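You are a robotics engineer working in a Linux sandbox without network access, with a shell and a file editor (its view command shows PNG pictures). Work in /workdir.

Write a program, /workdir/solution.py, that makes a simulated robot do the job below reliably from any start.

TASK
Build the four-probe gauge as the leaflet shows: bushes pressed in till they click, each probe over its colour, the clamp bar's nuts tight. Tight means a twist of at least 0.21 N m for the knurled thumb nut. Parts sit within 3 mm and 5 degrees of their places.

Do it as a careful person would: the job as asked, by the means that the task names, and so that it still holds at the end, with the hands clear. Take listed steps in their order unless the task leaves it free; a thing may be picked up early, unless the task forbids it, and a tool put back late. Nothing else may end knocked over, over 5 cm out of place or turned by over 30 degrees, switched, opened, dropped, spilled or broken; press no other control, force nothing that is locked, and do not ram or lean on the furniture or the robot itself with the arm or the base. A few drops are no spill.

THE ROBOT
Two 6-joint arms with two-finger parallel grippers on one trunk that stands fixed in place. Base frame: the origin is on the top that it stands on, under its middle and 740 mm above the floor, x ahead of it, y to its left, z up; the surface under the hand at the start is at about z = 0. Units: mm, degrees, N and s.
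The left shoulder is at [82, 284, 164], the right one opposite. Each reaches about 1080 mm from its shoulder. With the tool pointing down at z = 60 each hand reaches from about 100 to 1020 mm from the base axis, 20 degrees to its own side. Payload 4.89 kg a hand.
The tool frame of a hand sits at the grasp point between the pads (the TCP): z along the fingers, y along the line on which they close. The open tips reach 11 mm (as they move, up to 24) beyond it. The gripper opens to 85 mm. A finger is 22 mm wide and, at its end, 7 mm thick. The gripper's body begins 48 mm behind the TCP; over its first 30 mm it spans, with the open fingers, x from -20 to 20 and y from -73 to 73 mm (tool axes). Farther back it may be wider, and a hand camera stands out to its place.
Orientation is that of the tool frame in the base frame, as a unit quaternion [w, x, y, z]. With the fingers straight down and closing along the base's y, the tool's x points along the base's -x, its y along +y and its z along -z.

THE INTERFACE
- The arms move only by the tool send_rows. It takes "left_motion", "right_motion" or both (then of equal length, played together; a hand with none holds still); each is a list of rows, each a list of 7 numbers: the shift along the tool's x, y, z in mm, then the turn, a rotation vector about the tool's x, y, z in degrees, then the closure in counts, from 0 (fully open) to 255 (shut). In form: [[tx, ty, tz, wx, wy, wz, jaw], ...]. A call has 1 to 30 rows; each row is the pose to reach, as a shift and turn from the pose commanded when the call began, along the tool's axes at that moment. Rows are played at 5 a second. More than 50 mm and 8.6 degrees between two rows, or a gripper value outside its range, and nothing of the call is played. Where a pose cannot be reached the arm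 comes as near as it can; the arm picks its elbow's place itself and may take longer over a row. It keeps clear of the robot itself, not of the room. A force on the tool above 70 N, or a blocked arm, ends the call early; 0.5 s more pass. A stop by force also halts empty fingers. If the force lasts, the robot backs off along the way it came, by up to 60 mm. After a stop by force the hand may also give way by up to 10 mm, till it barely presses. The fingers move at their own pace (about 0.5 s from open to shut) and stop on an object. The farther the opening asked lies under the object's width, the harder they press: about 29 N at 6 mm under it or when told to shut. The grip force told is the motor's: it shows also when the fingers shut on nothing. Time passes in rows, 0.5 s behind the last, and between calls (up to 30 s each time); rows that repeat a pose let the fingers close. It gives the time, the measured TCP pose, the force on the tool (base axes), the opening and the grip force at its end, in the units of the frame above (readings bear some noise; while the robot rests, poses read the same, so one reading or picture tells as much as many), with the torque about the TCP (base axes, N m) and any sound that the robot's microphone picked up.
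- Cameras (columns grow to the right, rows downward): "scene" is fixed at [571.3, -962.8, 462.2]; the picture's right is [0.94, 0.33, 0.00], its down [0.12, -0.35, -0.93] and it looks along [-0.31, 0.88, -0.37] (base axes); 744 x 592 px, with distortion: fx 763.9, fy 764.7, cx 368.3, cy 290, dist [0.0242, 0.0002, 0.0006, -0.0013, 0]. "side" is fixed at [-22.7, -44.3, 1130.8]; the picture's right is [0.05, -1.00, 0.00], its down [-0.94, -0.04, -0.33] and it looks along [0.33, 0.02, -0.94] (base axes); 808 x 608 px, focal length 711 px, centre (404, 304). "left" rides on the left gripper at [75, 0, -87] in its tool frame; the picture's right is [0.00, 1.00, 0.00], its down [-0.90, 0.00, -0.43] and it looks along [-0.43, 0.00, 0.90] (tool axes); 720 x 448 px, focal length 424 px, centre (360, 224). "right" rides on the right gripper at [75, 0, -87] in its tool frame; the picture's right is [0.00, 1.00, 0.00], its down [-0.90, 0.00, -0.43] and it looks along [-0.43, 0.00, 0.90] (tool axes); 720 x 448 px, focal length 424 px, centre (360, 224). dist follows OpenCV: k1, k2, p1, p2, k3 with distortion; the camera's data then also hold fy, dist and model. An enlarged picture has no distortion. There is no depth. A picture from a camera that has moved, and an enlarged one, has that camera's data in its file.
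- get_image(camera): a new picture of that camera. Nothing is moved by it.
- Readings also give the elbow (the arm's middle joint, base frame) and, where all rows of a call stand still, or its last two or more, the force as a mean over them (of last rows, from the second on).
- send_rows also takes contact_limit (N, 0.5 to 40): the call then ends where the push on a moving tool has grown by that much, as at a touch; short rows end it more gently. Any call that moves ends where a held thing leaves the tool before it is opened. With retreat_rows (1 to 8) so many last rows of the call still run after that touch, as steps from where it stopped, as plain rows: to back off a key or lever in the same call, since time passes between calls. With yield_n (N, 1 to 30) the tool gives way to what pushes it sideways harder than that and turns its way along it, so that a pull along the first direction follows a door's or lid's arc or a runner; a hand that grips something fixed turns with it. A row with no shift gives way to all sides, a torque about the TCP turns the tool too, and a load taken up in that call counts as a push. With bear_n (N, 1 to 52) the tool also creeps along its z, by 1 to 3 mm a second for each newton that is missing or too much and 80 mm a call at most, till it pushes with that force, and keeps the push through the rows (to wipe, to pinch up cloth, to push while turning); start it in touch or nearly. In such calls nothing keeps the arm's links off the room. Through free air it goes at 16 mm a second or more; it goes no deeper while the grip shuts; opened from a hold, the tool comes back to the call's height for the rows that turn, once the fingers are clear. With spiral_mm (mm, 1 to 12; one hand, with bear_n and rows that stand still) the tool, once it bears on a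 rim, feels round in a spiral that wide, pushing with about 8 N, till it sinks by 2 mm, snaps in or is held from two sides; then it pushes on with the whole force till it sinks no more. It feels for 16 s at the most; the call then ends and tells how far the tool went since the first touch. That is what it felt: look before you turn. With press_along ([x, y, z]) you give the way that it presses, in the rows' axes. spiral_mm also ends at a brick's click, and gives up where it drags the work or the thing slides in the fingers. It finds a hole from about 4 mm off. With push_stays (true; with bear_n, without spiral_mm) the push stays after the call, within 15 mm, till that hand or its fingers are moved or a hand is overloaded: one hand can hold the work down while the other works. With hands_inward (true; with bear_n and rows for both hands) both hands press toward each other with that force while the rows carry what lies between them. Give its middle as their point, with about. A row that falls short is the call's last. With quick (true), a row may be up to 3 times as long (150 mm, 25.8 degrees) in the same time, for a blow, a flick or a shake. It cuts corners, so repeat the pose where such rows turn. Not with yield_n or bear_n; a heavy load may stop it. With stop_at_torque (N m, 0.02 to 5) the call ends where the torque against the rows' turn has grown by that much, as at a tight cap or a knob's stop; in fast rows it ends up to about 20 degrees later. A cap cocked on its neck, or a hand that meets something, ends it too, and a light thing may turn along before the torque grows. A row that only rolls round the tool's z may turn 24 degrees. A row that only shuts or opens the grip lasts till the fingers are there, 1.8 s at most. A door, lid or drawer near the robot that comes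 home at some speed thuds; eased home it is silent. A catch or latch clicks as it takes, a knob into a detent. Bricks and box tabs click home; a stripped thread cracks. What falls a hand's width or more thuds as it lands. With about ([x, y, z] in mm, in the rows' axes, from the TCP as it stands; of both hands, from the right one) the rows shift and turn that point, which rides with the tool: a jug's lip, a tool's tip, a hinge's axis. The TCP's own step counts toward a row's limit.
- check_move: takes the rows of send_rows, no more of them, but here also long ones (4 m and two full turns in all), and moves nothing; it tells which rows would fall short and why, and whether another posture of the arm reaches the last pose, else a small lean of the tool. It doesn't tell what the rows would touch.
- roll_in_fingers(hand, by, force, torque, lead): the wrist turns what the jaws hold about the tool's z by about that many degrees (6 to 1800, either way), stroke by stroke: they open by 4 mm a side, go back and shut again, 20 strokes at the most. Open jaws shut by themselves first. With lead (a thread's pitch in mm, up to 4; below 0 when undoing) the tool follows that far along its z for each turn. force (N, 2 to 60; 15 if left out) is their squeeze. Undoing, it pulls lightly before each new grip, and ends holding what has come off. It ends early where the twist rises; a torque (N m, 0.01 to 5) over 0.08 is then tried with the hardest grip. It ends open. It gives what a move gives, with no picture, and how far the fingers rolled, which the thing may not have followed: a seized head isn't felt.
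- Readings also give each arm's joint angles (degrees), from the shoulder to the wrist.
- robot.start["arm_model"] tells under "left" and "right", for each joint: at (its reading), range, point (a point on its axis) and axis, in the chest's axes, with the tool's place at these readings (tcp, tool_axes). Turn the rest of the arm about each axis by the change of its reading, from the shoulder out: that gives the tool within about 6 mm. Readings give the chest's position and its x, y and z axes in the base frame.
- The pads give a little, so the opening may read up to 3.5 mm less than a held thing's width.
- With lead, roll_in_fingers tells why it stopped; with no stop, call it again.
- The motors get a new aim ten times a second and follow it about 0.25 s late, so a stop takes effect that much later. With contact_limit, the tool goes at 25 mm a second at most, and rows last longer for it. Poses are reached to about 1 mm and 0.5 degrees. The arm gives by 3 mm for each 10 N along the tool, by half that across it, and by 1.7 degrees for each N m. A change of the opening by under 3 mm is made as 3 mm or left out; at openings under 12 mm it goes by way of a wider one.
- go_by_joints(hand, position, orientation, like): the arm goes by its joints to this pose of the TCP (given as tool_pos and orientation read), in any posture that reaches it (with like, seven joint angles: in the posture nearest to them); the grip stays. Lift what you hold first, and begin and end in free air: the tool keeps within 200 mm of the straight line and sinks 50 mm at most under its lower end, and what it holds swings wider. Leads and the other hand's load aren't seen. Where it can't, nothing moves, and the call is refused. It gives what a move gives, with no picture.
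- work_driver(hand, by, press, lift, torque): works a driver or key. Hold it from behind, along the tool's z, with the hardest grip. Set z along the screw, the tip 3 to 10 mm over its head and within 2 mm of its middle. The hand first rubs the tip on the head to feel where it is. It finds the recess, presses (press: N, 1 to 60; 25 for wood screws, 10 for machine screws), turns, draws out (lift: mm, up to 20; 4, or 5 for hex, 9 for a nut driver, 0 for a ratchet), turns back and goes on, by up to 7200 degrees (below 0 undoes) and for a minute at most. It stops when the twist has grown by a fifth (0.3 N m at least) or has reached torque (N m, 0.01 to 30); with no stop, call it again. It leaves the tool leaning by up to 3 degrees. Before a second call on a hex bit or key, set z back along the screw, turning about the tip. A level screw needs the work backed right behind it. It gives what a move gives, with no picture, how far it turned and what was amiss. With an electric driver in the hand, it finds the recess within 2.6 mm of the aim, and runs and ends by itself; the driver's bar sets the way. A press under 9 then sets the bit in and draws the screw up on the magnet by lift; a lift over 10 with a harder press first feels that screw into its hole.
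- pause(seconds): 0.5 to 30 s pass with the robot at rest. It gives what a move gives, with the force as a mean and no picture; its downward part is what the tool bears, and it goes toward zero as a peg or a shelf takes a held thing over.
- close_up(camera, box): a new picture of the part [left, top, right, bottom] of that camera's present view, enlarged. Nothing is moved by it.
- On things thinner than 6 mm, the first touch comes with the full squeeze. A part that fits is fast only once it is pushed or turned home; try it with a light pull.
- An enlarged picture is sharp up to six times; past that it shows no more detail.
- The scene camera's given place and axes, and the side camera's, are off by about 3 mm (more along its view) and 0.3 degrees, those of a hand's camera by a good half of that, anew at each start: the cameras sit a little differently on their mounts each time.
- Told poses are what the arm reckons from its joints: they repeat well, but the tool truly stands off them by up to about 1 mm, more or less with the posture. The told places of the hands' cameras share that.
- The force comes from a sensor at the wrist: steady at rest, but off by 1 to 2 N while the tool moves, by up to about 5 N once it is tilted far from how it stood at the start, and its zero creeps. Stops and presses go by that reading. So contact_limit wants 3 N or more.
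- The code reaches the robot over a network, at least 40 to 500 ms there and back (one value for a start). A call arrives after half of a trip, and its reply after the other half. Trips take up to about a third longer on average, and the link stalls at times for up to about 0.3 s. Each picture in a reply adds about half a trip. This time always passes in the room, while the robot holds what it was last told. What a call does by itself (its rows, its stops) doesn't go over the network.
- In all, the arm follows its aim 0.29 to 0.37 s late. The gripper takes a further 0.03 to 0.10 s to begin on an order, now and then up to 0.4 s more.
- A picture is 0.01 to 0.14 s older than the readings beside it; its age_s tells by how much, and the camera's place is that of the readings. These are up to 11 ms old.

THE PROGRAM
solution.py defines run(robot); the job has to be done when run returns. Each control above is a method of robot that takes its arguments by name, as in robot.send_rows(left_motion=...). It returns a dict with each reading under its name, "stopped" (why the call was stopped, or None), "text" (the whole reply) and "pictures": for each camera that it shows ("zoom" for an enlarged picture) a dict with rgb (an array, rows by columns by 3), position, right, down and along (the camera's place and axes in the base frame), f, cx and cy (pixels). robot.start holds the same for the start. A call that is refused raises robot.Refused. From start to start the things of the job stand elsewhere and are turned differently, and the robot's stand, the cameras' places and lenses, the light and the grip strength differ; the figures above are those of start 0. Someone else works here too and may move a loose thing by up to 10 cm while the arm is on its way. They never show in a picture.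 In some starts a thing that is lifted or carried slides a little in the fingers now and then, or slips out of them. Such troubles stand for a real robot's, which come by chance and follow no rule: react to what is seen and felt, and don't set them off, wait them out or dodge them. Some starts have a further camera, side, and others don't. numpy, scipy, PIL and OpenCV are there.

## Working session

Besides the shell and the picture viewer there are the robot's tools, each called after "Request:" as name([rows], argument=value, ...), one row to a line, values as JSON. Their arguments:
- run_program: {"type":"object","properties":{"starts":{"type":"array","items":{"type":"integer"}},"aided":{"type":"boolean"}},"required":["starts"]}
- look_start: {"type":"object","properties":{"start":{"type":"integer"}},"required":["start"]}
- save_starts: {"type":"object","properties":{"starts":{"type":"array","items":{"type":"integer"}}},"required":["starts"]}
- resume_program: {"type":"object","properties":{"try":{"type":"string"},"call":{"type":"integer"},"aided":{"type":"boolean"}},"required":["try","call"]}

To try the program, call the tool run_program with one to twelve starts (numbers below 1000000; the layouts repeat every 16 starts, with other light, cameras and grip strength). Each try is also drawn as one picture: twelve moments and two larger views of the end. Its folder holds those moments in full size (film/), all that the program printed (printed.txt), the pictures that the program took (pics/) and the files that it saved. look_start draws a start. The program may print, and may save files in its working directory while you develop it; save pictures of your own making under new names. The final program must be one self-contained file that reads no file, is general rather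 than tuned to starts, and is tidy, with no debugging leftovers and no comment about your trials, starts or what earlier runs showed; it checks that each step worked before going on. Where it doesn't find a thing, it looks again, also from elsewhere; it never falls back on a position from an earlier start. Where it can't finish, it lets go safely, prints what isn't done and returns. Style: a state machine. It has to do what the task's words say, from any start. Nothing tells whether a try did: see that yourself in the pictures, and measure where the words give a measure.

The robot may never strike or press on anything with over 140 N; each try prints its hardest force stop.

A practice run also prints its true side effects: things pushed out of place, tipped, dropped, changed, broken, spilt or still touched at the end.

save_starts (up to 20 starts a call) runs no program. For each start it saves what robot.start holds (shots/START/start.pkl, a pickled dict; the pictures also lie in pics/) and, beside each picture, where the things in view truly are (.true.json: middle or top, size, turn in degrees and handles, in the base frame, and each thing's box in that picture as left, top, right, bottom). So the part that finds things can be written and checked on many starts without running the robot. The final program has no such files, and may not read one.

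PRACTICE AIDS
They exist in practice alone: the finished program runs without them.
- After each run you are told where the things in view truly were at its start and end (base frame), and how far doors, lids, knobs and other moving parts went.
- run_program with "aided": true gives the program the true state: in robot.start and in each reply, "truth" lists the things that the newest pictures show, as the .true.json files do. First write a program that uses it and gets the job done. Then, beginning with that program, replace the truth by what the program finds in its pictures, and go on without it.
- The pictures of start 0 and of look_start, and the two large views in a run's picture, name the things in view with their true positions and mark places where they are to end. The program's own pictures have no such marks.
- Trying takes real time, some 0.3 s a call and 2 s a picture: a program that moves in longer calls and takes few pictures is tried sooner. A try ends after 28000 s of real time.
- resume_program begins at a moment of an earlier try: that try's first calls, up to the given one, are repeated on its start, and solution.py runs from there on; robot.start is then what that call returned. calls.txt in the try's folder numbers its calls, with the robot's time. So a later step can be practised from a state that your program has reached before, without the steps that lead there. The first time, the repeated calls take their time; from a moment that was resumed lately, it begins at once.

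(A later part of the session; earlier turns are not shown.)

Request:
run_program(starts=[0,1,2,3], aided=true)

```text
start 0: the program ran to its end; ended at 69 s after 52 calls; force stops 0; side effects: none; picture: runs/008_start0/film.png
truly, at the start (base frame, mm): gauge frame middle [336.0, -85.0, 67.0], turned 102.0 degrees; red gauge probe middle [392.0, 128.0, 15.0], turned 175.0 degrees; yellow gauge probe middle [363.0, 251.0, 48.0], turned -90.0 degrees; green gauge probe middle [246.0, 149.0, 15.0], turned -170.0 degrees; blue gauge probe middle [363.0, 203.0, 45.0], turned -90.0 degrees; red clamp bar middle [355.0, -374.0, 37.0], turned -92.0 degrees; brass guide bush middle [328.0, 366.0, 10.0], turned 13.0 degrees; brass guide bush middle [305.0, 114.0, 21.0], turned -112.0 degrees; brass guide bush middle [397.0, 171.0, 21.0], turned 178.0 degrees; brass guide bush middle [356.0, 62.0, 13.0], turned 140.0 degrees; knurled thumb nut middle [274.0, -445.0, 16.0], turned 52.0 degrees; knurled thumb nut middle [245.0, -269.0, 16.0], turned 57.0 degrees; leaflet middle [545.0, -126.0, 133.0], turned -83.0 degrees
truly, at the end (base frame, mm): gauge frame middle [336.0, -85.0, 67.0], turned 102.0 degrees; red gauge probe middle [392.0, 128.0, 15.0], turned 175.0 degrees; yellow gauge probe middle [363.0, 251.0, 48.0], turned -90.0 degrees; green gauge probe middle [246.0, 149.0, 15.0], turned -170.0 degrees; blue gauge probe middle [363.0, 203.0, 45.0], turned -90.0 degrees; red clamp bar middle [355.0, -374.0, 37.0], turned -92.0 degrees; brass guide bush middle [328.0, 366.0, 10.0], turned 13.0 degrees; brass guide bush middle [305.0, 114.0, 21.0], turned -112.0 degrees; brass guide bush middle [397.0, 171.0, 21.0], turned 178.0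 degrees; brass guide bush middle [356.0, 62.0, 13.0], turned 140.0 degrees; knurled thumb nut middle [274.0, -445.0, 16.0], turned 52.0 degrees; knurled thumb nut middle [245.0, -269.0, 16.0], turned 57.0 degrees; bush board middle [318.0, 179.0, 17.0], turned -90.0 degrees; clamp bar board middle [310.0, -373.0, 10.0], turned -92.0 degrees; white wiping cloth middle [254.0, -773.0, 18.0], its own corners [[295.0, -857.0, 1.0], [218.0, -820.0, 1.0], [207.0, -773.0, 1.0], [290.0, -643.0, 1.0]], 30% lying open; leaflet middle [545.0, -126.0, 133.0], turned -83.0 degrees
, 20.0], 'yaw': -92.0, 'tilt': 0, 'foot_top_z': [0.0, 20.0]}, {'name': 'white wiping cloth', 'centre': [254.0, -773.0, 18.0], 'corners': [[203.0, -687.0, 10.0], [224.0, -865.0, 16.0], [317.0, -854.0, 7.0], [290.0, -643.0, 1.0]], 'top_z': 55.0, 'own_corners': [[295.0, -857.0, 1.0], [218.0, -820.0, 1.0], [207.0, -773.0, 1.0], [290.0, -643.0, 1.0]], 'lies_open': 0.3}, {'name': 'bush board', 'centre': [318.0, 179.0, 17.0], 'size': [210.0, 180.0, 34.0], 'yaw': -90.0, 'tilt': 0, 'foot_top_z': [0.0, 34.0]}, {'name': 'leaflet', 'centre': [545.0, -126.0, 133.0], 'size': [420.0, 193.0, 265.0], 'yaw': -83.0, 'tilt': 0, 'foot_top_z': [0.0, 265.0]}], 'pictures': {}} 0.22227215766906738
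room 40.0
play left 11 [330. 200. 200.] err [-0.1  0.1  0.4] [-0.11 -0.   -0.  ] None 49.1 1.4
play left 2 [330. 200. 200.] err [-0.1  0.3  0.4] [-0.11 -0.   -0.  ] None 50.4 0.6
play left 2 [330. 200. 200.] err [-0.1  0.3  0.4] [-0.11 -0.   -0.  ] None 51.7 0.9
play left 2 [330. 200. 200.] err [-0.1  0.3  0.4] [-0.11 -0.   -0.  ] None 53.0 0.5
e [-0.1 -0.3  0.4]
play left 2 [330. 200. 200.] err [-0.2  0.6  0.8] [-0.11 -0.   -0.  ] None 54.2 0.6
e [-0.1 -0.3  0.4]
play left 2 [330. 199. 201.] err [-0.7 -0.1  0.2] [-0.11 -0.   -0.  ] None 55.5 0.6
e [-0.5  0.7 -0.6]
play left 2 [329. 200. 200.] err [ 0.2 -0.3  0.5] [-0.11 -0.   -0.  ] None 56.8 0.9
e [0.9 0.2 0.3]
play left 2 [330. 200. 200.] err [-0.1  0.1 -0. ] [-0.11 -0.   -0.  ] None 58.1 0.6
play left 1 [330. 201. 200.] err [ 0.2 -0.2  0.1] [-0.11 -0.   -0.  ] None 59.2 0.5
0.3 [ 0.   0.  -0.1]
play left 1 [331. 201. 200.] err [-0.6 -0.3  0.3] [-0.11 -0.   -0.  ] None 60.2 0.5
0.3 [ 1.1  0.2 -0.2]
play left 1 [331. 201. 200.] err [0.4 0.5 0.2] [-0.11  0.11 -0.  ] None 61.3 0.5
0.3 [-0.7  1.1  0.1]
play left 1 [331. 202. 200.] err [-0.5  0.6  0.1] [-0.11 -0.   -0.  ] None 62.4 1.0
0.3 [1.2 0.4 0.1]
play left 1 [331. 201. 200.] err [0.4 0.2 0.2] [-0.11 -0.   -0.  ] None 63.5 0.5
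-0.3 [-1.2 -0.7 -0.1]
play left 1 [331. 201. 200.] err [0.1 0.5 0.1] [-0.11 -0.   -0.  ] None 64.6 0.5
-0.3 [0.  0.  0.1]
play left 1 [330. 201. 200.] err [-0.6  0.1  0.2] [-0.11 -0.   -0.  ] None 65.7 0.5
-0.3 [ 0.4 -0.7 -0.1]
play left 1 [330. 200. 200.] err [-0.1 -0.2  0.4] [-0.11 -0.   -0.  ] None 66.8 0.5
-0.3 [-0.8 -0.6 -0.2]
play left 1 [331. 201. 200.] err [0.4 0.  0.2] [-0.11 -0.   -0.  ] None 67.8 0.8
1 [0.5 1.2 0.2]
play left 1 [330. 200. 200.] err [-0.1 -0.1  0.1] [-0.11 -0.   -0.  ] None 68.9 0.5
-1 [-0.5 -1.1  0.1]
end 14:49:55 41.957176208496094

start 1: the program ran to its end; ended at 72 s after 52 calls; force stops 0; side effects: none; picture: runs/008_start1/film.png
truly, at the start (base frame, mm): gauge frame middle [293.0, -88.0, 67.0], turned -112.0 degrees; red gauge probe middle [405.0, 229.0, 15.0], turned -11.0 degrees; yellow gauge probe middle [363.0, 251.0, 48.0], turned -90.0 degrees; green gauge probe middle [229.0, 131.0, 12.0], turned -122.0 degrees; blue gauge probe middle [363.0, 203.0, 45.0], turned -90.0 degrees; red clamp bar middle [360.0, -396.0, 37.0], turned -99.0 degrees; brass guide bush middle [241.0, 263.0, 21.0], turned 111.0 degrees; brass guide bush middle [327.0, 241.0, 21.0], turned -18.0 degrees; brass guide bush middle [455.0, 34.0, 10.0], turned -168.0 degrees; brass guide bush middle [258.0, 80.0, 21.0], turned -38.0 degrees; knurled thumb nut middle [231.0, -303.0, 12.0], turned 168.0 degrees; knurled thumb nut middle [409.0, -424.0, 12.0], turned 42.0 degrees; leaflet middle [570.0, -63.0, 133.0], turned -86.0 degrees; bush board middle [318.0, 179.0, 17.0], turned -90.0 degrees
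truly, at the end (base frame, mm): gauge frame middle [293.0, -88.0, 67.0], turned -112.0 degrees; red gauge probe middle [405.0, 229.0, 15.0], turned -11.0 degrees; yellow gauge probe middle [363.0, 251.0, 48.0], turned -90.0 degrees; green gauge probe middle [229.0, 131.0, 12.0], turned -122.0 degrees; blue gauge probe middle [363.0, 203.0, 45.0], turned -90.0 degrees; red clamp bar middle [360.0, -396.0, 37.0], turned -99.0 degrees; brass guide bush middle [241.0, 263.0, 21.0], turned 111.0 degrees; brass guide bush middle [327.0, 241.0, 21.0], turned -18.0 degrees; brass guide bush middle [455.0, 34.0, 10.0], turned -168.0 degrees; brass guide bush middle [258.0, 80.0, 21.0], turned -38.0 degrees; knurled thumb nut middle [231.0, -303.0, 12.0], turned 168.0 degrees; knurled thumb nut middle [409.0, -424.0, 12.0], turned 42.0 degrees; bush board middle [318.0, 179.0, 17.0], turned -90.0 degrees; clamp bar board middle [316.0, -389.0, 10.0], turned -99.0 degrees; leaflet middle [570.0, -63.0, 133.0], turned -86.0 degrees; white wiping cloth middle [254.0, -773.0, 18.0], its own corners [[295.0, -857.0, 1.0], [218.0, -820.0, 1.0], [207.0, -773.0, 1.0], [290.0, -643.0, 1.0]], 30% lying open
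[28.0, 28.0, 15.0], 'yaw': 42.0, 'tilt': 43, 'foot_top_z': [-7.0, 31.0]}, {'name': 'clamp bar board', 'centre': [316.0, -389.0, 10.0], 'size': [250.0, 180.0, 20.0], 'yaw': -99.0, 'tilt': 0, 'foot_top_z': [0.0, 20.0]}, {'name': 'white wiping cloth', 'centre': [254.0, -773.0, 18.0], 'corners': [[203.0, -687.0, 10.0], [224.0, -865.0, 16.0], [317.0, -854.0, 7.0], [290.0, -643.0, 1.0]], 'top_z': 55.0, 'own_corners': [[295.0, -857.0, 1.0], [218.0, -820.0, 1.0], [207.0, -773.0, 1.0], [290.0, -643.0, 1.0]], 'lies_open': 0.3}, {'name': 'bush board', 'centre': [318.0, 179.0, 17.0], 'size': [210.0, 180.0, 34.0], 'yaw': -90.0, 'tilt': 0, 'foot_top_z': [0.0, 34.0]}], 'pictures': {}} 0.2209787368774414
room 40.0
play left 11 [330. 200. 200.] err [ 0.4 -0.3 -0.1] [-0.    0.11 -0.11] None 50.6 1.5
play left 2 [330. 200. 200.] err [ 0.3 -0.2 -0.2] [-0.    0.11 -0.11] None 52.0 0.6
play left 2 [330. 200. 200.] err [ 0.3 -0.2 -0.1] [-0.    0.11 -0.11] None 53.3 0.9
play left 2 [330. 200. 200.] err [ 0.3 -0.2 -0.1] [-0.    0.11 -0.11] None 54.7 0.5
e [ 0.3  0.2 -0.1]
play left 2 [330. 200. 200.] err [ 0.6 -0.4 -0.2] [-0.    0.11 -0.11] None 56.0 0.6
e [ 0.3  0.2 -0.1]
play left 2 [331. 200. 200.] err [ 0.5  0.5 -0.2] [-0.    0.11 -0.11] None 57.4 0.6
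e [-0.1 -0.9  0. ]
play left 2 [331. 199. 200.] err [-0.3  0.1 -0.4] [-0.    0.11 -0.11] None 58.8 1.0
e [-0.8  0.4 -0.2]
play left 2 [330. 200. 200.] err [ 0.  -0.1  0.7] [-0.    0.11 -0.11] None 60.1 0.6
play left 1 [330. 200. 200.] err [ 0.2 -0.4  0.6] [-0.    0.11 -0.11] None 61.2 0.5
0.3 [0.1 0.  0.1]
play left 1 [330. 200. 200.] err [0.5 0.3 0.6] [-0.    0.11 -0.11] None 62.4 0.5
0.3 [0. 1. 0.]
play left 1 [331. 201. 200.] err [ 0.8 -0.1  0.6] [-0.    0.11 -0.11] None 63.6 0.9
0.3 [ 0.  -0.1  0. ]
play left 1 [331. 201. 200.] err [0.  0.6 0.5] [-0.    0.11 -0.11] None 64.7 0.5
0.3 [1.1 1.  0.1]
play left 1 [331. 201. 200.] err [0.8 0.  0.6] [-0.    0.11 -0.11] None 65.9 0.5
-0.3 [-1.1 -0.9 -0.1]
play left 1 [330. 200. 200.] err [0.4 0.3 0.5] [-0.    0.11 -0.11] None 67.0 0.5
-0.3 [0.1 0.  0.1]
play left 1 [330. 200. 200.] err [0.1 0.6 0.5] [-0.    0.11 -0.11] None 68.2 0.5
-0.3 [0. 0. 0.]
play left 1 [330. 200. 200.] err [-0.2 -0.1 -0.3] [-0.    0.11 -0.11] None 69.3 0.9
-0.3 [ 0.  -1.   0.8]
play left 1 [331. 201. 200.] err [ 0.6  0.  -0.3] [-0.    0.11 -0.11] None 70.5 0.5
1 [0.2 1.1 0. ]
play left 1 [330. 200. 200.] err [-0.1 -0.2 -0.2] [-0.    0.11 -0.11] None 71.7 0.6
-1 [-0.3 -1.2 -0.1]
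end 14:49:54 42.51950287818909

start 2: the program ran to its end; ended at 57 s after 52 calls; force stops 0; side effects: none; picture: runs/008_start2/film.png
truly, at the start (base frame, mm): gauge frame middle [253.0, -75.0, 67.0], turned 98.0 degrees; red gauge probe middle [279.0, 321.0, 7.0], turned 81.0 degrees; yellow gauge probe middle [363.0, 251.0, 48.0], turned -90.0 degrees; green gauge probe middle [339.0, 333.0, 7.0], turned 123.0 degrees; blue gauge probe middle [363.0, 203.0, 45.0], turned -90.0 degrees; red clamp bar middle [366.0, -371.0, 37.0], turned -87.0 degrees; brass guide bush middle [402.0, 146.0, 21.0], turned -167.0 degrees; brass guide bush middle [402.0, 240.0, 21.0], turned -12.0 degrees; brass guide bush middle [419.0, 62.0, 11.0], turned -176.0 degrees; brass guide bush middle [323.0, 117.0, 21.0], turned -105.0 degrees; knurled thumb nut middle [400.0, -280.0, 16.0], turned 8.0 degrees; knurled thumb nut middle [263.0, -400.0, 16.0], turned -176.0 degrees; leaflet middle [555.0, -72.0, 133.0], turned -95.0 degrees; bush board middle [318.0, 179.0, 17.0], turned -90.0 degrees
truly, at the end (base frame, mm): gauge frame middle [253.0, -75.0, 67.0], turned 98.0 degrees; red gauge probe middle [279.0, 321.0, 7.0], turned 81.0 degrees; yellow gauge probe middle [363.0, 251.0, 48.0], turned -90.0 degrees; green gauge probe middle [339.0, 333.0, 7.0], turned 123.0 degrees; blue gauge probe middle [363.0, 203.0, 45.0], turned -90.0 degrees; red clamp bar middle [366.0, -371.0, 37.0], turned -87.0 degrees; brass guide bush middle [402.0, 146.0, 21.0], turned -167.0 degrees; brass guide bush middle [402.0, 240.0, 21.0], turned -12.0 degrees; brass guide bush middle [419.0, 62.0, 11.0], turned -176.0 degrees; brass guide bush middle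 [323.0, 117.0, 21.0], turned -105.0 degrees; knurled thumb nut middle [400.0, -280.0, 16.0], turned 8.0 degrees; knurled thumb nut middle [263.0, -400.0, 16.0], turned -176.0 degrees; bush board middle [318.0, 179.0, 17.0], turned -90.0 degrees; clamp bar board middle [321.0, -374.0, 10.0], turned -87.0 degrees; leaflet middle [555.0, -72.0, 133.0], turned -95.0 degrees; white wiping cloth middle [254.0, -773.0, 18.0], its own corners [[295.0, -857.0, 1.0], [218.0, -820.0, 1.0], [207.0, -773.0, 1.0], [290.0, -643.0, 1.0]], 30% lying open
-176.0, 'tilt': 0, 'foot_top_z': [8.0, 23.0]}, {'name': 'clamp bar board', 'centre': [321.0, -374.0, 10.0], 'size': [250.0, 180.0, 20.0], 'yaw': -87.0, 'tilt': 0, 'foot_top_z': [0.0, 20.0]}, {'name': 'white wiping cloth', 'centre': [254.0, -773.0, 18.0], 'corners': [[203.0, -687.0, 10.0], [224.0, -865.0, 16.0], [317.0, -854.0, 7.0], [290.0, -643.0, 1.0]], 'top_z': 55.0, 'own_corners': [[295.0, -857.0, 1.0], [218.0, -820.0, 1.0], [207.0, -773.0, 1.0], [290.0, -643.0, 1.0]], 'lies_open': 0.3}, {'name': 'bush board', 'centre': [318.0, 179.0, 17.0], 'size': [210.0, 180.0, 34.0], 'yaw': -90.0, 'tilt': 0, 'foot_top_z': [0.0, 34.0]}], 'pictures': {}} 0.15726661682128906
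room 40.0
play left 11 [330. 200. 200.] err [ 0.4  0.  -0.1] [ 0.11  0.11 -0.  ] None 40.5 1.3
play left 2 [330. 200. 200.] err [ 0.3  0.1 -0.2] [ 0.11  0.11 -0.  ] None 41.5 0.9
play left 2 [330. 200. 200.] err [ 0.4  0.1 -0.1] [ 0.11  0.11 -0.  ] None 42.6 0.5
play left 2 [330. 200. 200.] err [ 0.4  0.1 -0.1] [ 0.11  0.11 -0.  ] None 43.7 0.5
e [ 0.4 -0.1 -0.1]
play left 2 [330. 200. 200.] err [-0.  -0.1 -0.2] [ 0.11  0.11 -0.  ] None 44.8 0.5
e [-0.4  0.2 -0.1]
play left 2 [330. 200. 200.] err [ 0.3  0.1 -0.3] [ 0.11  0.11 -0.  ] None 45.9 0.5
e [ 0.3 -0.2 -0.1]
play left 2 [330. 200. 200.] err [ 0.6  0.3 -0.4] [ 0.11  0.11 -0.  ] None 47.0 0.8
e [ 0.3 -0.2 -0.1]
play left 2 [331. 200. 200.] err [-0.2  0.1 -0.5] [ 0.11  0.11 -0.  ] None 48.1 0.5
play left 1 [331. 200. 200.] err [ 0.1 -0.2 -0.5] [ 0.11  0.11 -0.  ] None 49.0 0.4
0.3 [0. 0. 0.]
play left 1 [331. 200. 200.] err [-0.   0.2 -0.2] [ 0.11  0.11 -0.  ] None 49.9 0.4
0.3 [ 0.4  0.7 -0.3]
play left 1 [331. 201. 200.] err [ 0.3 -0.1 -0.3] [ 0.11  0.11 -0.  ] None 50.7 0.4
0.3 [0.  0.  0.1]
play left 1 [332. 201. 200.] err [ 0.4  0.7 -0.2] [ 0.11  0.11 -0.  ] None 51.6 0.4
0.3 [ 0.2  1.1 -0.1]
play left 1 [331. 201. 200.] err [ 0.2  1.  -0.2] [ 0.11  0.11 -0.  ] None 52.5 0.8
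-0.3 [-0.1  0.   0. ]
play left 1 [331. 200. 200.] err [ 0.2  0.3 -0.2] [ 0.11  0.11 -0.  ] None 53.4 0.4
-0.3 [-0.3 -1.   0. ]
play left 1 [331. 200. 200.] err [-0.1  0.7 -0.2] [ 0.11  0.11 -0.  ] None 54.3 0.4
-0.3 [0.  0.1 0. ]
play left 1 [331. 200. 200.] err [-0.2  0.1 -0.4] [ 0.11  0.11 -0.  ] None 55.2 0.4
-0.3 [-0.2 -0.9  0.2]
play left 1 [332. 201. 200.] err [ 0.1  0.6 -0.1] [ 0.11  0.11 -0.  ] None 56.1 0.4
1 [ 0.7  1.5 -0.3]
play left 1 [331. 200. 200.] err [ 0.1 -0.1 -0.2] [ 0.11  0.11 -0.  ] None 57.0 0.4
-1 [-1.  -1.7  0.1]
end 14:49:49 35.9532516002655

start 3: the program ran to its end; ended at 60 s after 52 calls; force stops 0; side effects: none; picture: runs/008_start3/film.png
truly, at the start (base frame, mm): gauge frame middle [314.0, -46.0, 67.0], turned 161.0 degrees; red gauge probe middle [241.0, 301.0, 7.0], turned 96.0 degrees; yellow gauge probe middle [333.0, 260.0, 48.0], turned -88.0 degrees; green gauge probe middle [282.0, 125.0, 15.0], turned 175.0 degrees; blue gauge probe middle [335.0, 212.0, 45.0], turned -88.0 degrees; red clamp bar middle [365.0, -398.0, 37.0], turned -102.0 degrees; brass guide bush middle [240.0, 86.0, 21.0], turned -163.0 degrees; brass guide bush middle [294.0, 278.0, 21.0], turned 160.0 degrees; brass guide bush middle [332.0, 6.0, 10.0], turned 93.0 degrees; brass guide bush middle [411.0, 289.0, 13.0], turned -17.0 degrees; knurled thumb nut middle [264.0, -260.0, 16.0], turned 130.0 degrees; knurled thumb nut middle [270.0, -332.0, 16.0], turned 121.0 degrees; leaflet middle [571.0, -70.0, 133.0], turned -93.0 degrees
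truly, at the end (base frame, mm): gauge frame middle [314.0, -46.0, 67.0], turned 161.0 degrees; red gauge probe middle [241.0, 301.0, 7.0], turned 96.0 degrees; yellow gauge probe middle [333.0, 260.0, 48.0], turned -88.0 degrees; green gauge probe middle [282.0, 125.0, 15.0], turned 175.0 degrees; blue gauge probe middle [335.0, 212.0, 45.0], turned -88.0 degrees; red clamp bar middle [365.0, -398.0, 37.0], turned -102.0 degrees; brass guide bush middle [240.0, 86.0, 21.0], turned -163.0 degrees; brass guide bush middle [294.0, 278.0, 21.0], turned 160.0 degrees; brass guide bush middle [332.0, 6.0, 10.0], turned 93.0 degrees; brass guide bush middle [411.0, 289.0, 13.0], turned -17.0 degrees; knurled thumb nut middle [264.0, -260.0, 16.0], turned 130.0 degrees; knurled thumb nut middle [270.0, -332.0, 16.0], turned 121.0 degrees; bush board middle [291.0, 187.0, 17.0], turned -88.0 degrees; clamp bar board middle [321.0, -388.0, 10.0], turned -102.0 degrees; leaflet middle [571.0, -70.0, 133.0], turned -93.0 degrees; white wiping cloth middle [254.0, -773.0, 18.0], its own corners [[295.0, -857.0, 1.0], [218.0, -820.0, 1.0], [207.0, -773.0, 1.0], [290.0, -643.0, 1.0]], 30% lying open
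.0, 'tilt': 0, 'foot_top_z': [8.0, 23.0]}, {'name': 'clamp bar board', 'centre': [321.0, -388.0, 10.0], 'size': [250.0, 180.0, 20.0], 'yaw': -102.0, 'tilt': 0, 'foot_top_z': [0.0, 20.0]}, {'name': 'bush board', 'centre': [291.0, 187.0, 17.0], 'size': [210.0, 180.0, 34.0], 'yaw': -88.0, 'tilt': 0, 'foot_top_z': [0.0, 34.0]}, {'name': 'white wiping cloth', 'centre': [254.0, -773.0, 18.0], 'corners': [[203.0, -687.0, 10.0], [224.0, -865.0, 16.0], [317.0, -854.0, 7.0], [290.0, -643.0, 1.0]], 'top_z': 55.0, 'own_corners': [[295.0, -857.0, 1.0], [218.0, -820.0, 1.0], [207.0, -773.0, 1.0], [290.0, -643.0, 1.0]], 'lies_open': 0.3}], 'pictures': {}} 0.4620075225830078
room 40.0
play left 11 [330. 200. 200.] err [ 0.5 -0.3 -0.2] [ 0.11 -0.11  0.11] None 42.6 1.4
play left 2 [330. 200. 200.] err [ 0.4 -0.1 -0.2] [ 0.11 -0.11  0.11] None 43.8 0.5
play left 2 [330. 200. 200.] err [ 0.4 -0.1 -0.2] [ 0.11 -0.11  0.11] None 44.9 0.5
play left 2 [330. 200. 200.] err [ 0.4 -0.1 -0.2] [ 0.11 -0.11  0.11] None 46.0 0.8
e [ 0.4  0.1 -0.2]
play left 2 [330. 200. 200.] err [-0.3 -0.4 -0.3] [ 0.11 -0.11  0.11] None 47.1 0.5
e [-0.7  0.3 -0.1]
play left 2 [330. 200. 200.] err [ 0.1  0.3 -0.4] [ 0.11 -0.11  0.11] None 48.3 0.5
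e [ 0.4 -0.7 -0.1]
play left 2 [330. 200. 200.] err [ 0.3 -0.1 -0.4] [ 0.11 -0.11  0.11] None 49.4 0.5
e [0.2 0.4 0. ]
play left 2 [330. 200. 200.] err [-0.  -0.5 -0.5] [ 0.11 -0.11  0.11] None 50.5 0.5
play left 1 [331. 200. 200.] err [ 0.4 -0.8 -0.5] [ 0.11 -0.11  0.11] None 51.4 0.8
0.3 [-0.1  0.   0. ]
play left 1 [331. 201. 200.] err [ 0.4  0.3 -0.4] [ 0.11 -0.11  0.11] None 52.4 0.4
0.3 [ 0.3  1.4 -0.1]
play left 1 [331. 201. 200.] err [-0.4 -0.1 -0.1] [ 0.11 -0.11  0.11] None 53.3 0.4
0.3 [ 1.1 -0.1 -0.3]
play left 1 [331. 201. 200.] err [-0.  -0.5 -0.1] [ 0.11 -0.11  0.11] None 54.2 0.4
0.3 [-0.1 -0.1  0. ]
play left 1 [331. 201. 200.] err [-0.4 -0.1 -0.1] [ 0.11 -0.11  0.11] None 55.1 0.4
-0.3 [0.1 0.1 0. ]
play left 1 [331. 201. 200.] err [ 0.4 -0.  -0.1] [ 0.11 -0.11  0.11] None 56.1 0.5
-0.3 [-1.1 -0.2  0. ]
play left 1 [331. 200. 200.] err [-0.   0.3 -0.2] [ 0.11 -0.11  0.11] None 57.0 0.8
-0.3 [0.1 0.  0.1]
play left 1 [330. 200. 200.] err [-0.2 -0.6 -0.2] [ 0.11 -0.11  0.11] None 57.9 0.4
-0.3 [-0.1 -1.2  0. ]
play left 1 [331. 201. 200.] err [-0.1 -0.3 -0.1] [ 0.11 -0.11  0.11] None 58.8 0.5
1 [ 0.9  1.3 -0.1]
play left 1 [330. 200. 200.] err [-0.1 -0.6 -0.1] [ 0.11 -0.11  0.11] None 59.9 0.6
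-1 [-1.  -1.3  0. ]
end 14:49:51 38.03020358085632
```

```bash
cd /workdir; grep -v '^play' runs/008_start0/printed.txt | cut -c1-900 | sed "s/'truth'.*//" | head -40; grep '^play' runs/008_start0/printed.txt | head -20; sed -i "s/^        print('play'.*$/        pass/; s/^        print('room'.*$//" dev/exp_motion.py; (cat src/a_geometry.py src/b_arm.py dev/exp_motion.py; echo "TEST=False") > solution.py
```

```text
begin 14:49:13
room 40.0
room 40.0
room 40.0
room 40.0
room 40.0
room 40.0
room 40.0
room 40.0
room 40.0
room 40.0
room 40.0
room 40.0
room 40.0
room 40.0
room 40.0
{'stopped': None, 'text': 'every row is in reach', 'every row is in reach': '', 
{'stopped': None, 'text': "left hand would fall short: row 2 (row 2: the arm would meet the robot's body; short by 78.0 mm and 0.0 degrees; no clear posture reaches the last pose from here; it does with the tool turned by [15.0, 0.0, 0.0] degrees about the base axes)", 'left hand would fall short': "row 2 (row 2: the arm would meet the robot's body; short by 78.0 mm and 0.0 degrees; no clear posture reaches the last pose from here; it does with the tool turned by [15.0, 0.0, 0.0] degrees about the base axes)", 
{'stopped': None, 'text': "left hand would fall short: row 2 (row 2: the arm would meet the robot's body; short by 47.0 mm and 3.0 degrees; no clear posture reaches the last pose from here; it does with the tool turned by [0.0, 15.0, 0.0] degrees about the base axes)", 'left hand would fall short': "row 2 (row 2: the arm would meet the robot's body; short by 47.0 mm and 3.0 degrees; no clear posture reaches the last pose from here; it does with the tool turned by [0.0, 15.0, 0.0] degrees about the base axes)", 
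{'stopped': None, 'text': "left hand would fall short: row 2 (row 2: the arm would meet the robot's body; short by 31.0 mm and 2.0 degrees; no clear posture reaches the last pose from here; it does with the tool turned by [0.0, 15.0, 0.0] degrees about the base axes)", 'left hand would fall short': "row 2 (row 2: the arm would meet the robot's body; short by 31.0 mm and 2.0 degrees; no clear posture reaches the last pose from here; it does with the tool turned by [0.0, 15.0, 0.0] degrees about the base axes)", 
{'stopped': None, 'text': 'left hand would fall short: row 2 (row 2: the arm would meet the other arm; short by 23.0 mm and 0.0 degrees; no clear posture reaches the last pose from here; it does with the tool turned by [-15.0, 0.0, 0.0] degrees about the base axes)', 'left hand would fall short': 'row 2 (row 2: the arm would meet the other arm; short by 23.0 mm and 0.0 degrees; no clear posture reaches the last pose from here; it does with the tool turned by [-15.0, 0.0, 0.0] degrees about the base axes)', 
room 40.0
e [-0.1 -0.3  0.4]
e [-0.1 -0.3  0.4]
e [-0.5  0.7 -0.6]
e [0.9 0.2 0.3]
0.3 [ 0.   0.  -0.1]
0.3 [ 1.1  0.2 -0.2]
0.3 [-0.7  1.1  0.1]
0.3 [1.2 0.4 0.1]
-0.3 [-1.2 -0.7 -0.1]
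-0.3 [0.  0.  0.1]
-0.3 [ 0.4 -0.7 -0.1]
-0.3 [-0.8 -0.6 -0.2]
1 [0.5 1.2 0.2]
-1 [-0.5 -1.1  0.1]
end 14:49:55 41.957176208496094
play left 9 [350. 372. 300.] err [-0.3 -0.5  0.5] [ 0.11  0.   -0.  ] None 2.6 1.3
play right 8 [ 350. -140.  300.] err [0.2 0.1 0.2] [0. 0. 0.] None 5.1 1.2
play right 12 [ 340. -480.  250.] err [ 0.2 -0.2  0. ] [-0.11  0.   -0.  ] None 8.4 2.0
play left 5 [365. 330. 250.] err [-0.2 -0.3  0.6] [ 0.    0.11 -0.  ] None 10.3 0.9
play left 7 [365. 170. 250.] err [-0.1  0.1  0.4] [-0.    0.11 -0.  ] None 13.0 1.1
play left 7 [365.  20. 250.] err [ 0.1 -0.2  1. ] [-0.11  0.11  0.  ] None 15.8 1.2
play left 6 [280.  20. 240.] err [-0.01  0.5   0.73] [-0.13  0.02  0.1 ] None 18.3 1.0
play left 7 [280. 170. 240.] err [ 0.17 -0.    0.47] [-0.02  0.02  0.11] None 21.0 1.1
play left 7 [280. 330. 240.] err [ 0.29 -0.1   0.09] [ 0.02 -0.32 -0.11] None 23.8 1.1
play left 7 [340. 480. 250.] err [-0.1  0.   0.2] [-0.    0.    0.11] None 26.5 1.2
play right 5 [ 365. -430.  250.] err [ 0.2  0.5 -0.2] [0. 0. 0.] None 28.4 1.2
play right 7 [ 365. -270.  250.] err [ 0.2  0.7 -0.2] [0. 0. 0.] None 31.1 1.1
play right 7 [ 365. -110.  250.] err [0.7 0.1 0. ] [-0.  0. -0.] None 33.8 1.1
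play right 6 [ 280. -110.  240.] err [-0.18  0.2   0.26] [0.11 0.02 0.02] None 36.4 1.0
play right 7 [ 280. -270.  240.] err [-0.18  0.3   0.26] [-0.24 -0.09  0.08] None 39.1 1.1
play right 7 [ 280. -430.  240.] err [0.48 0.1  0.15] [-0.26  0.25  0.19] None 41.8 1.1
play right 6 [ 340. -480.  250.] err [ 0.5 -0.3  0.1] [-0.23 -0.11 -0.  ] None 44.4 1.0
play left 11 [330. 200. 200.] err [-0.1  0.1  0.4] [-0.11 -0.   -0.  ] None 49.1 1.4
play left 2 [330. 200. 200.] err [-0.1  0.3  0.4] [-0.11 -0.   -0.  ] None 50.4 0.6
play left 2 [330. 200. 200.] err [-0.1  0.3  0.4] [-0.11 -0.   -0.  ] None 51.7 0.9
```

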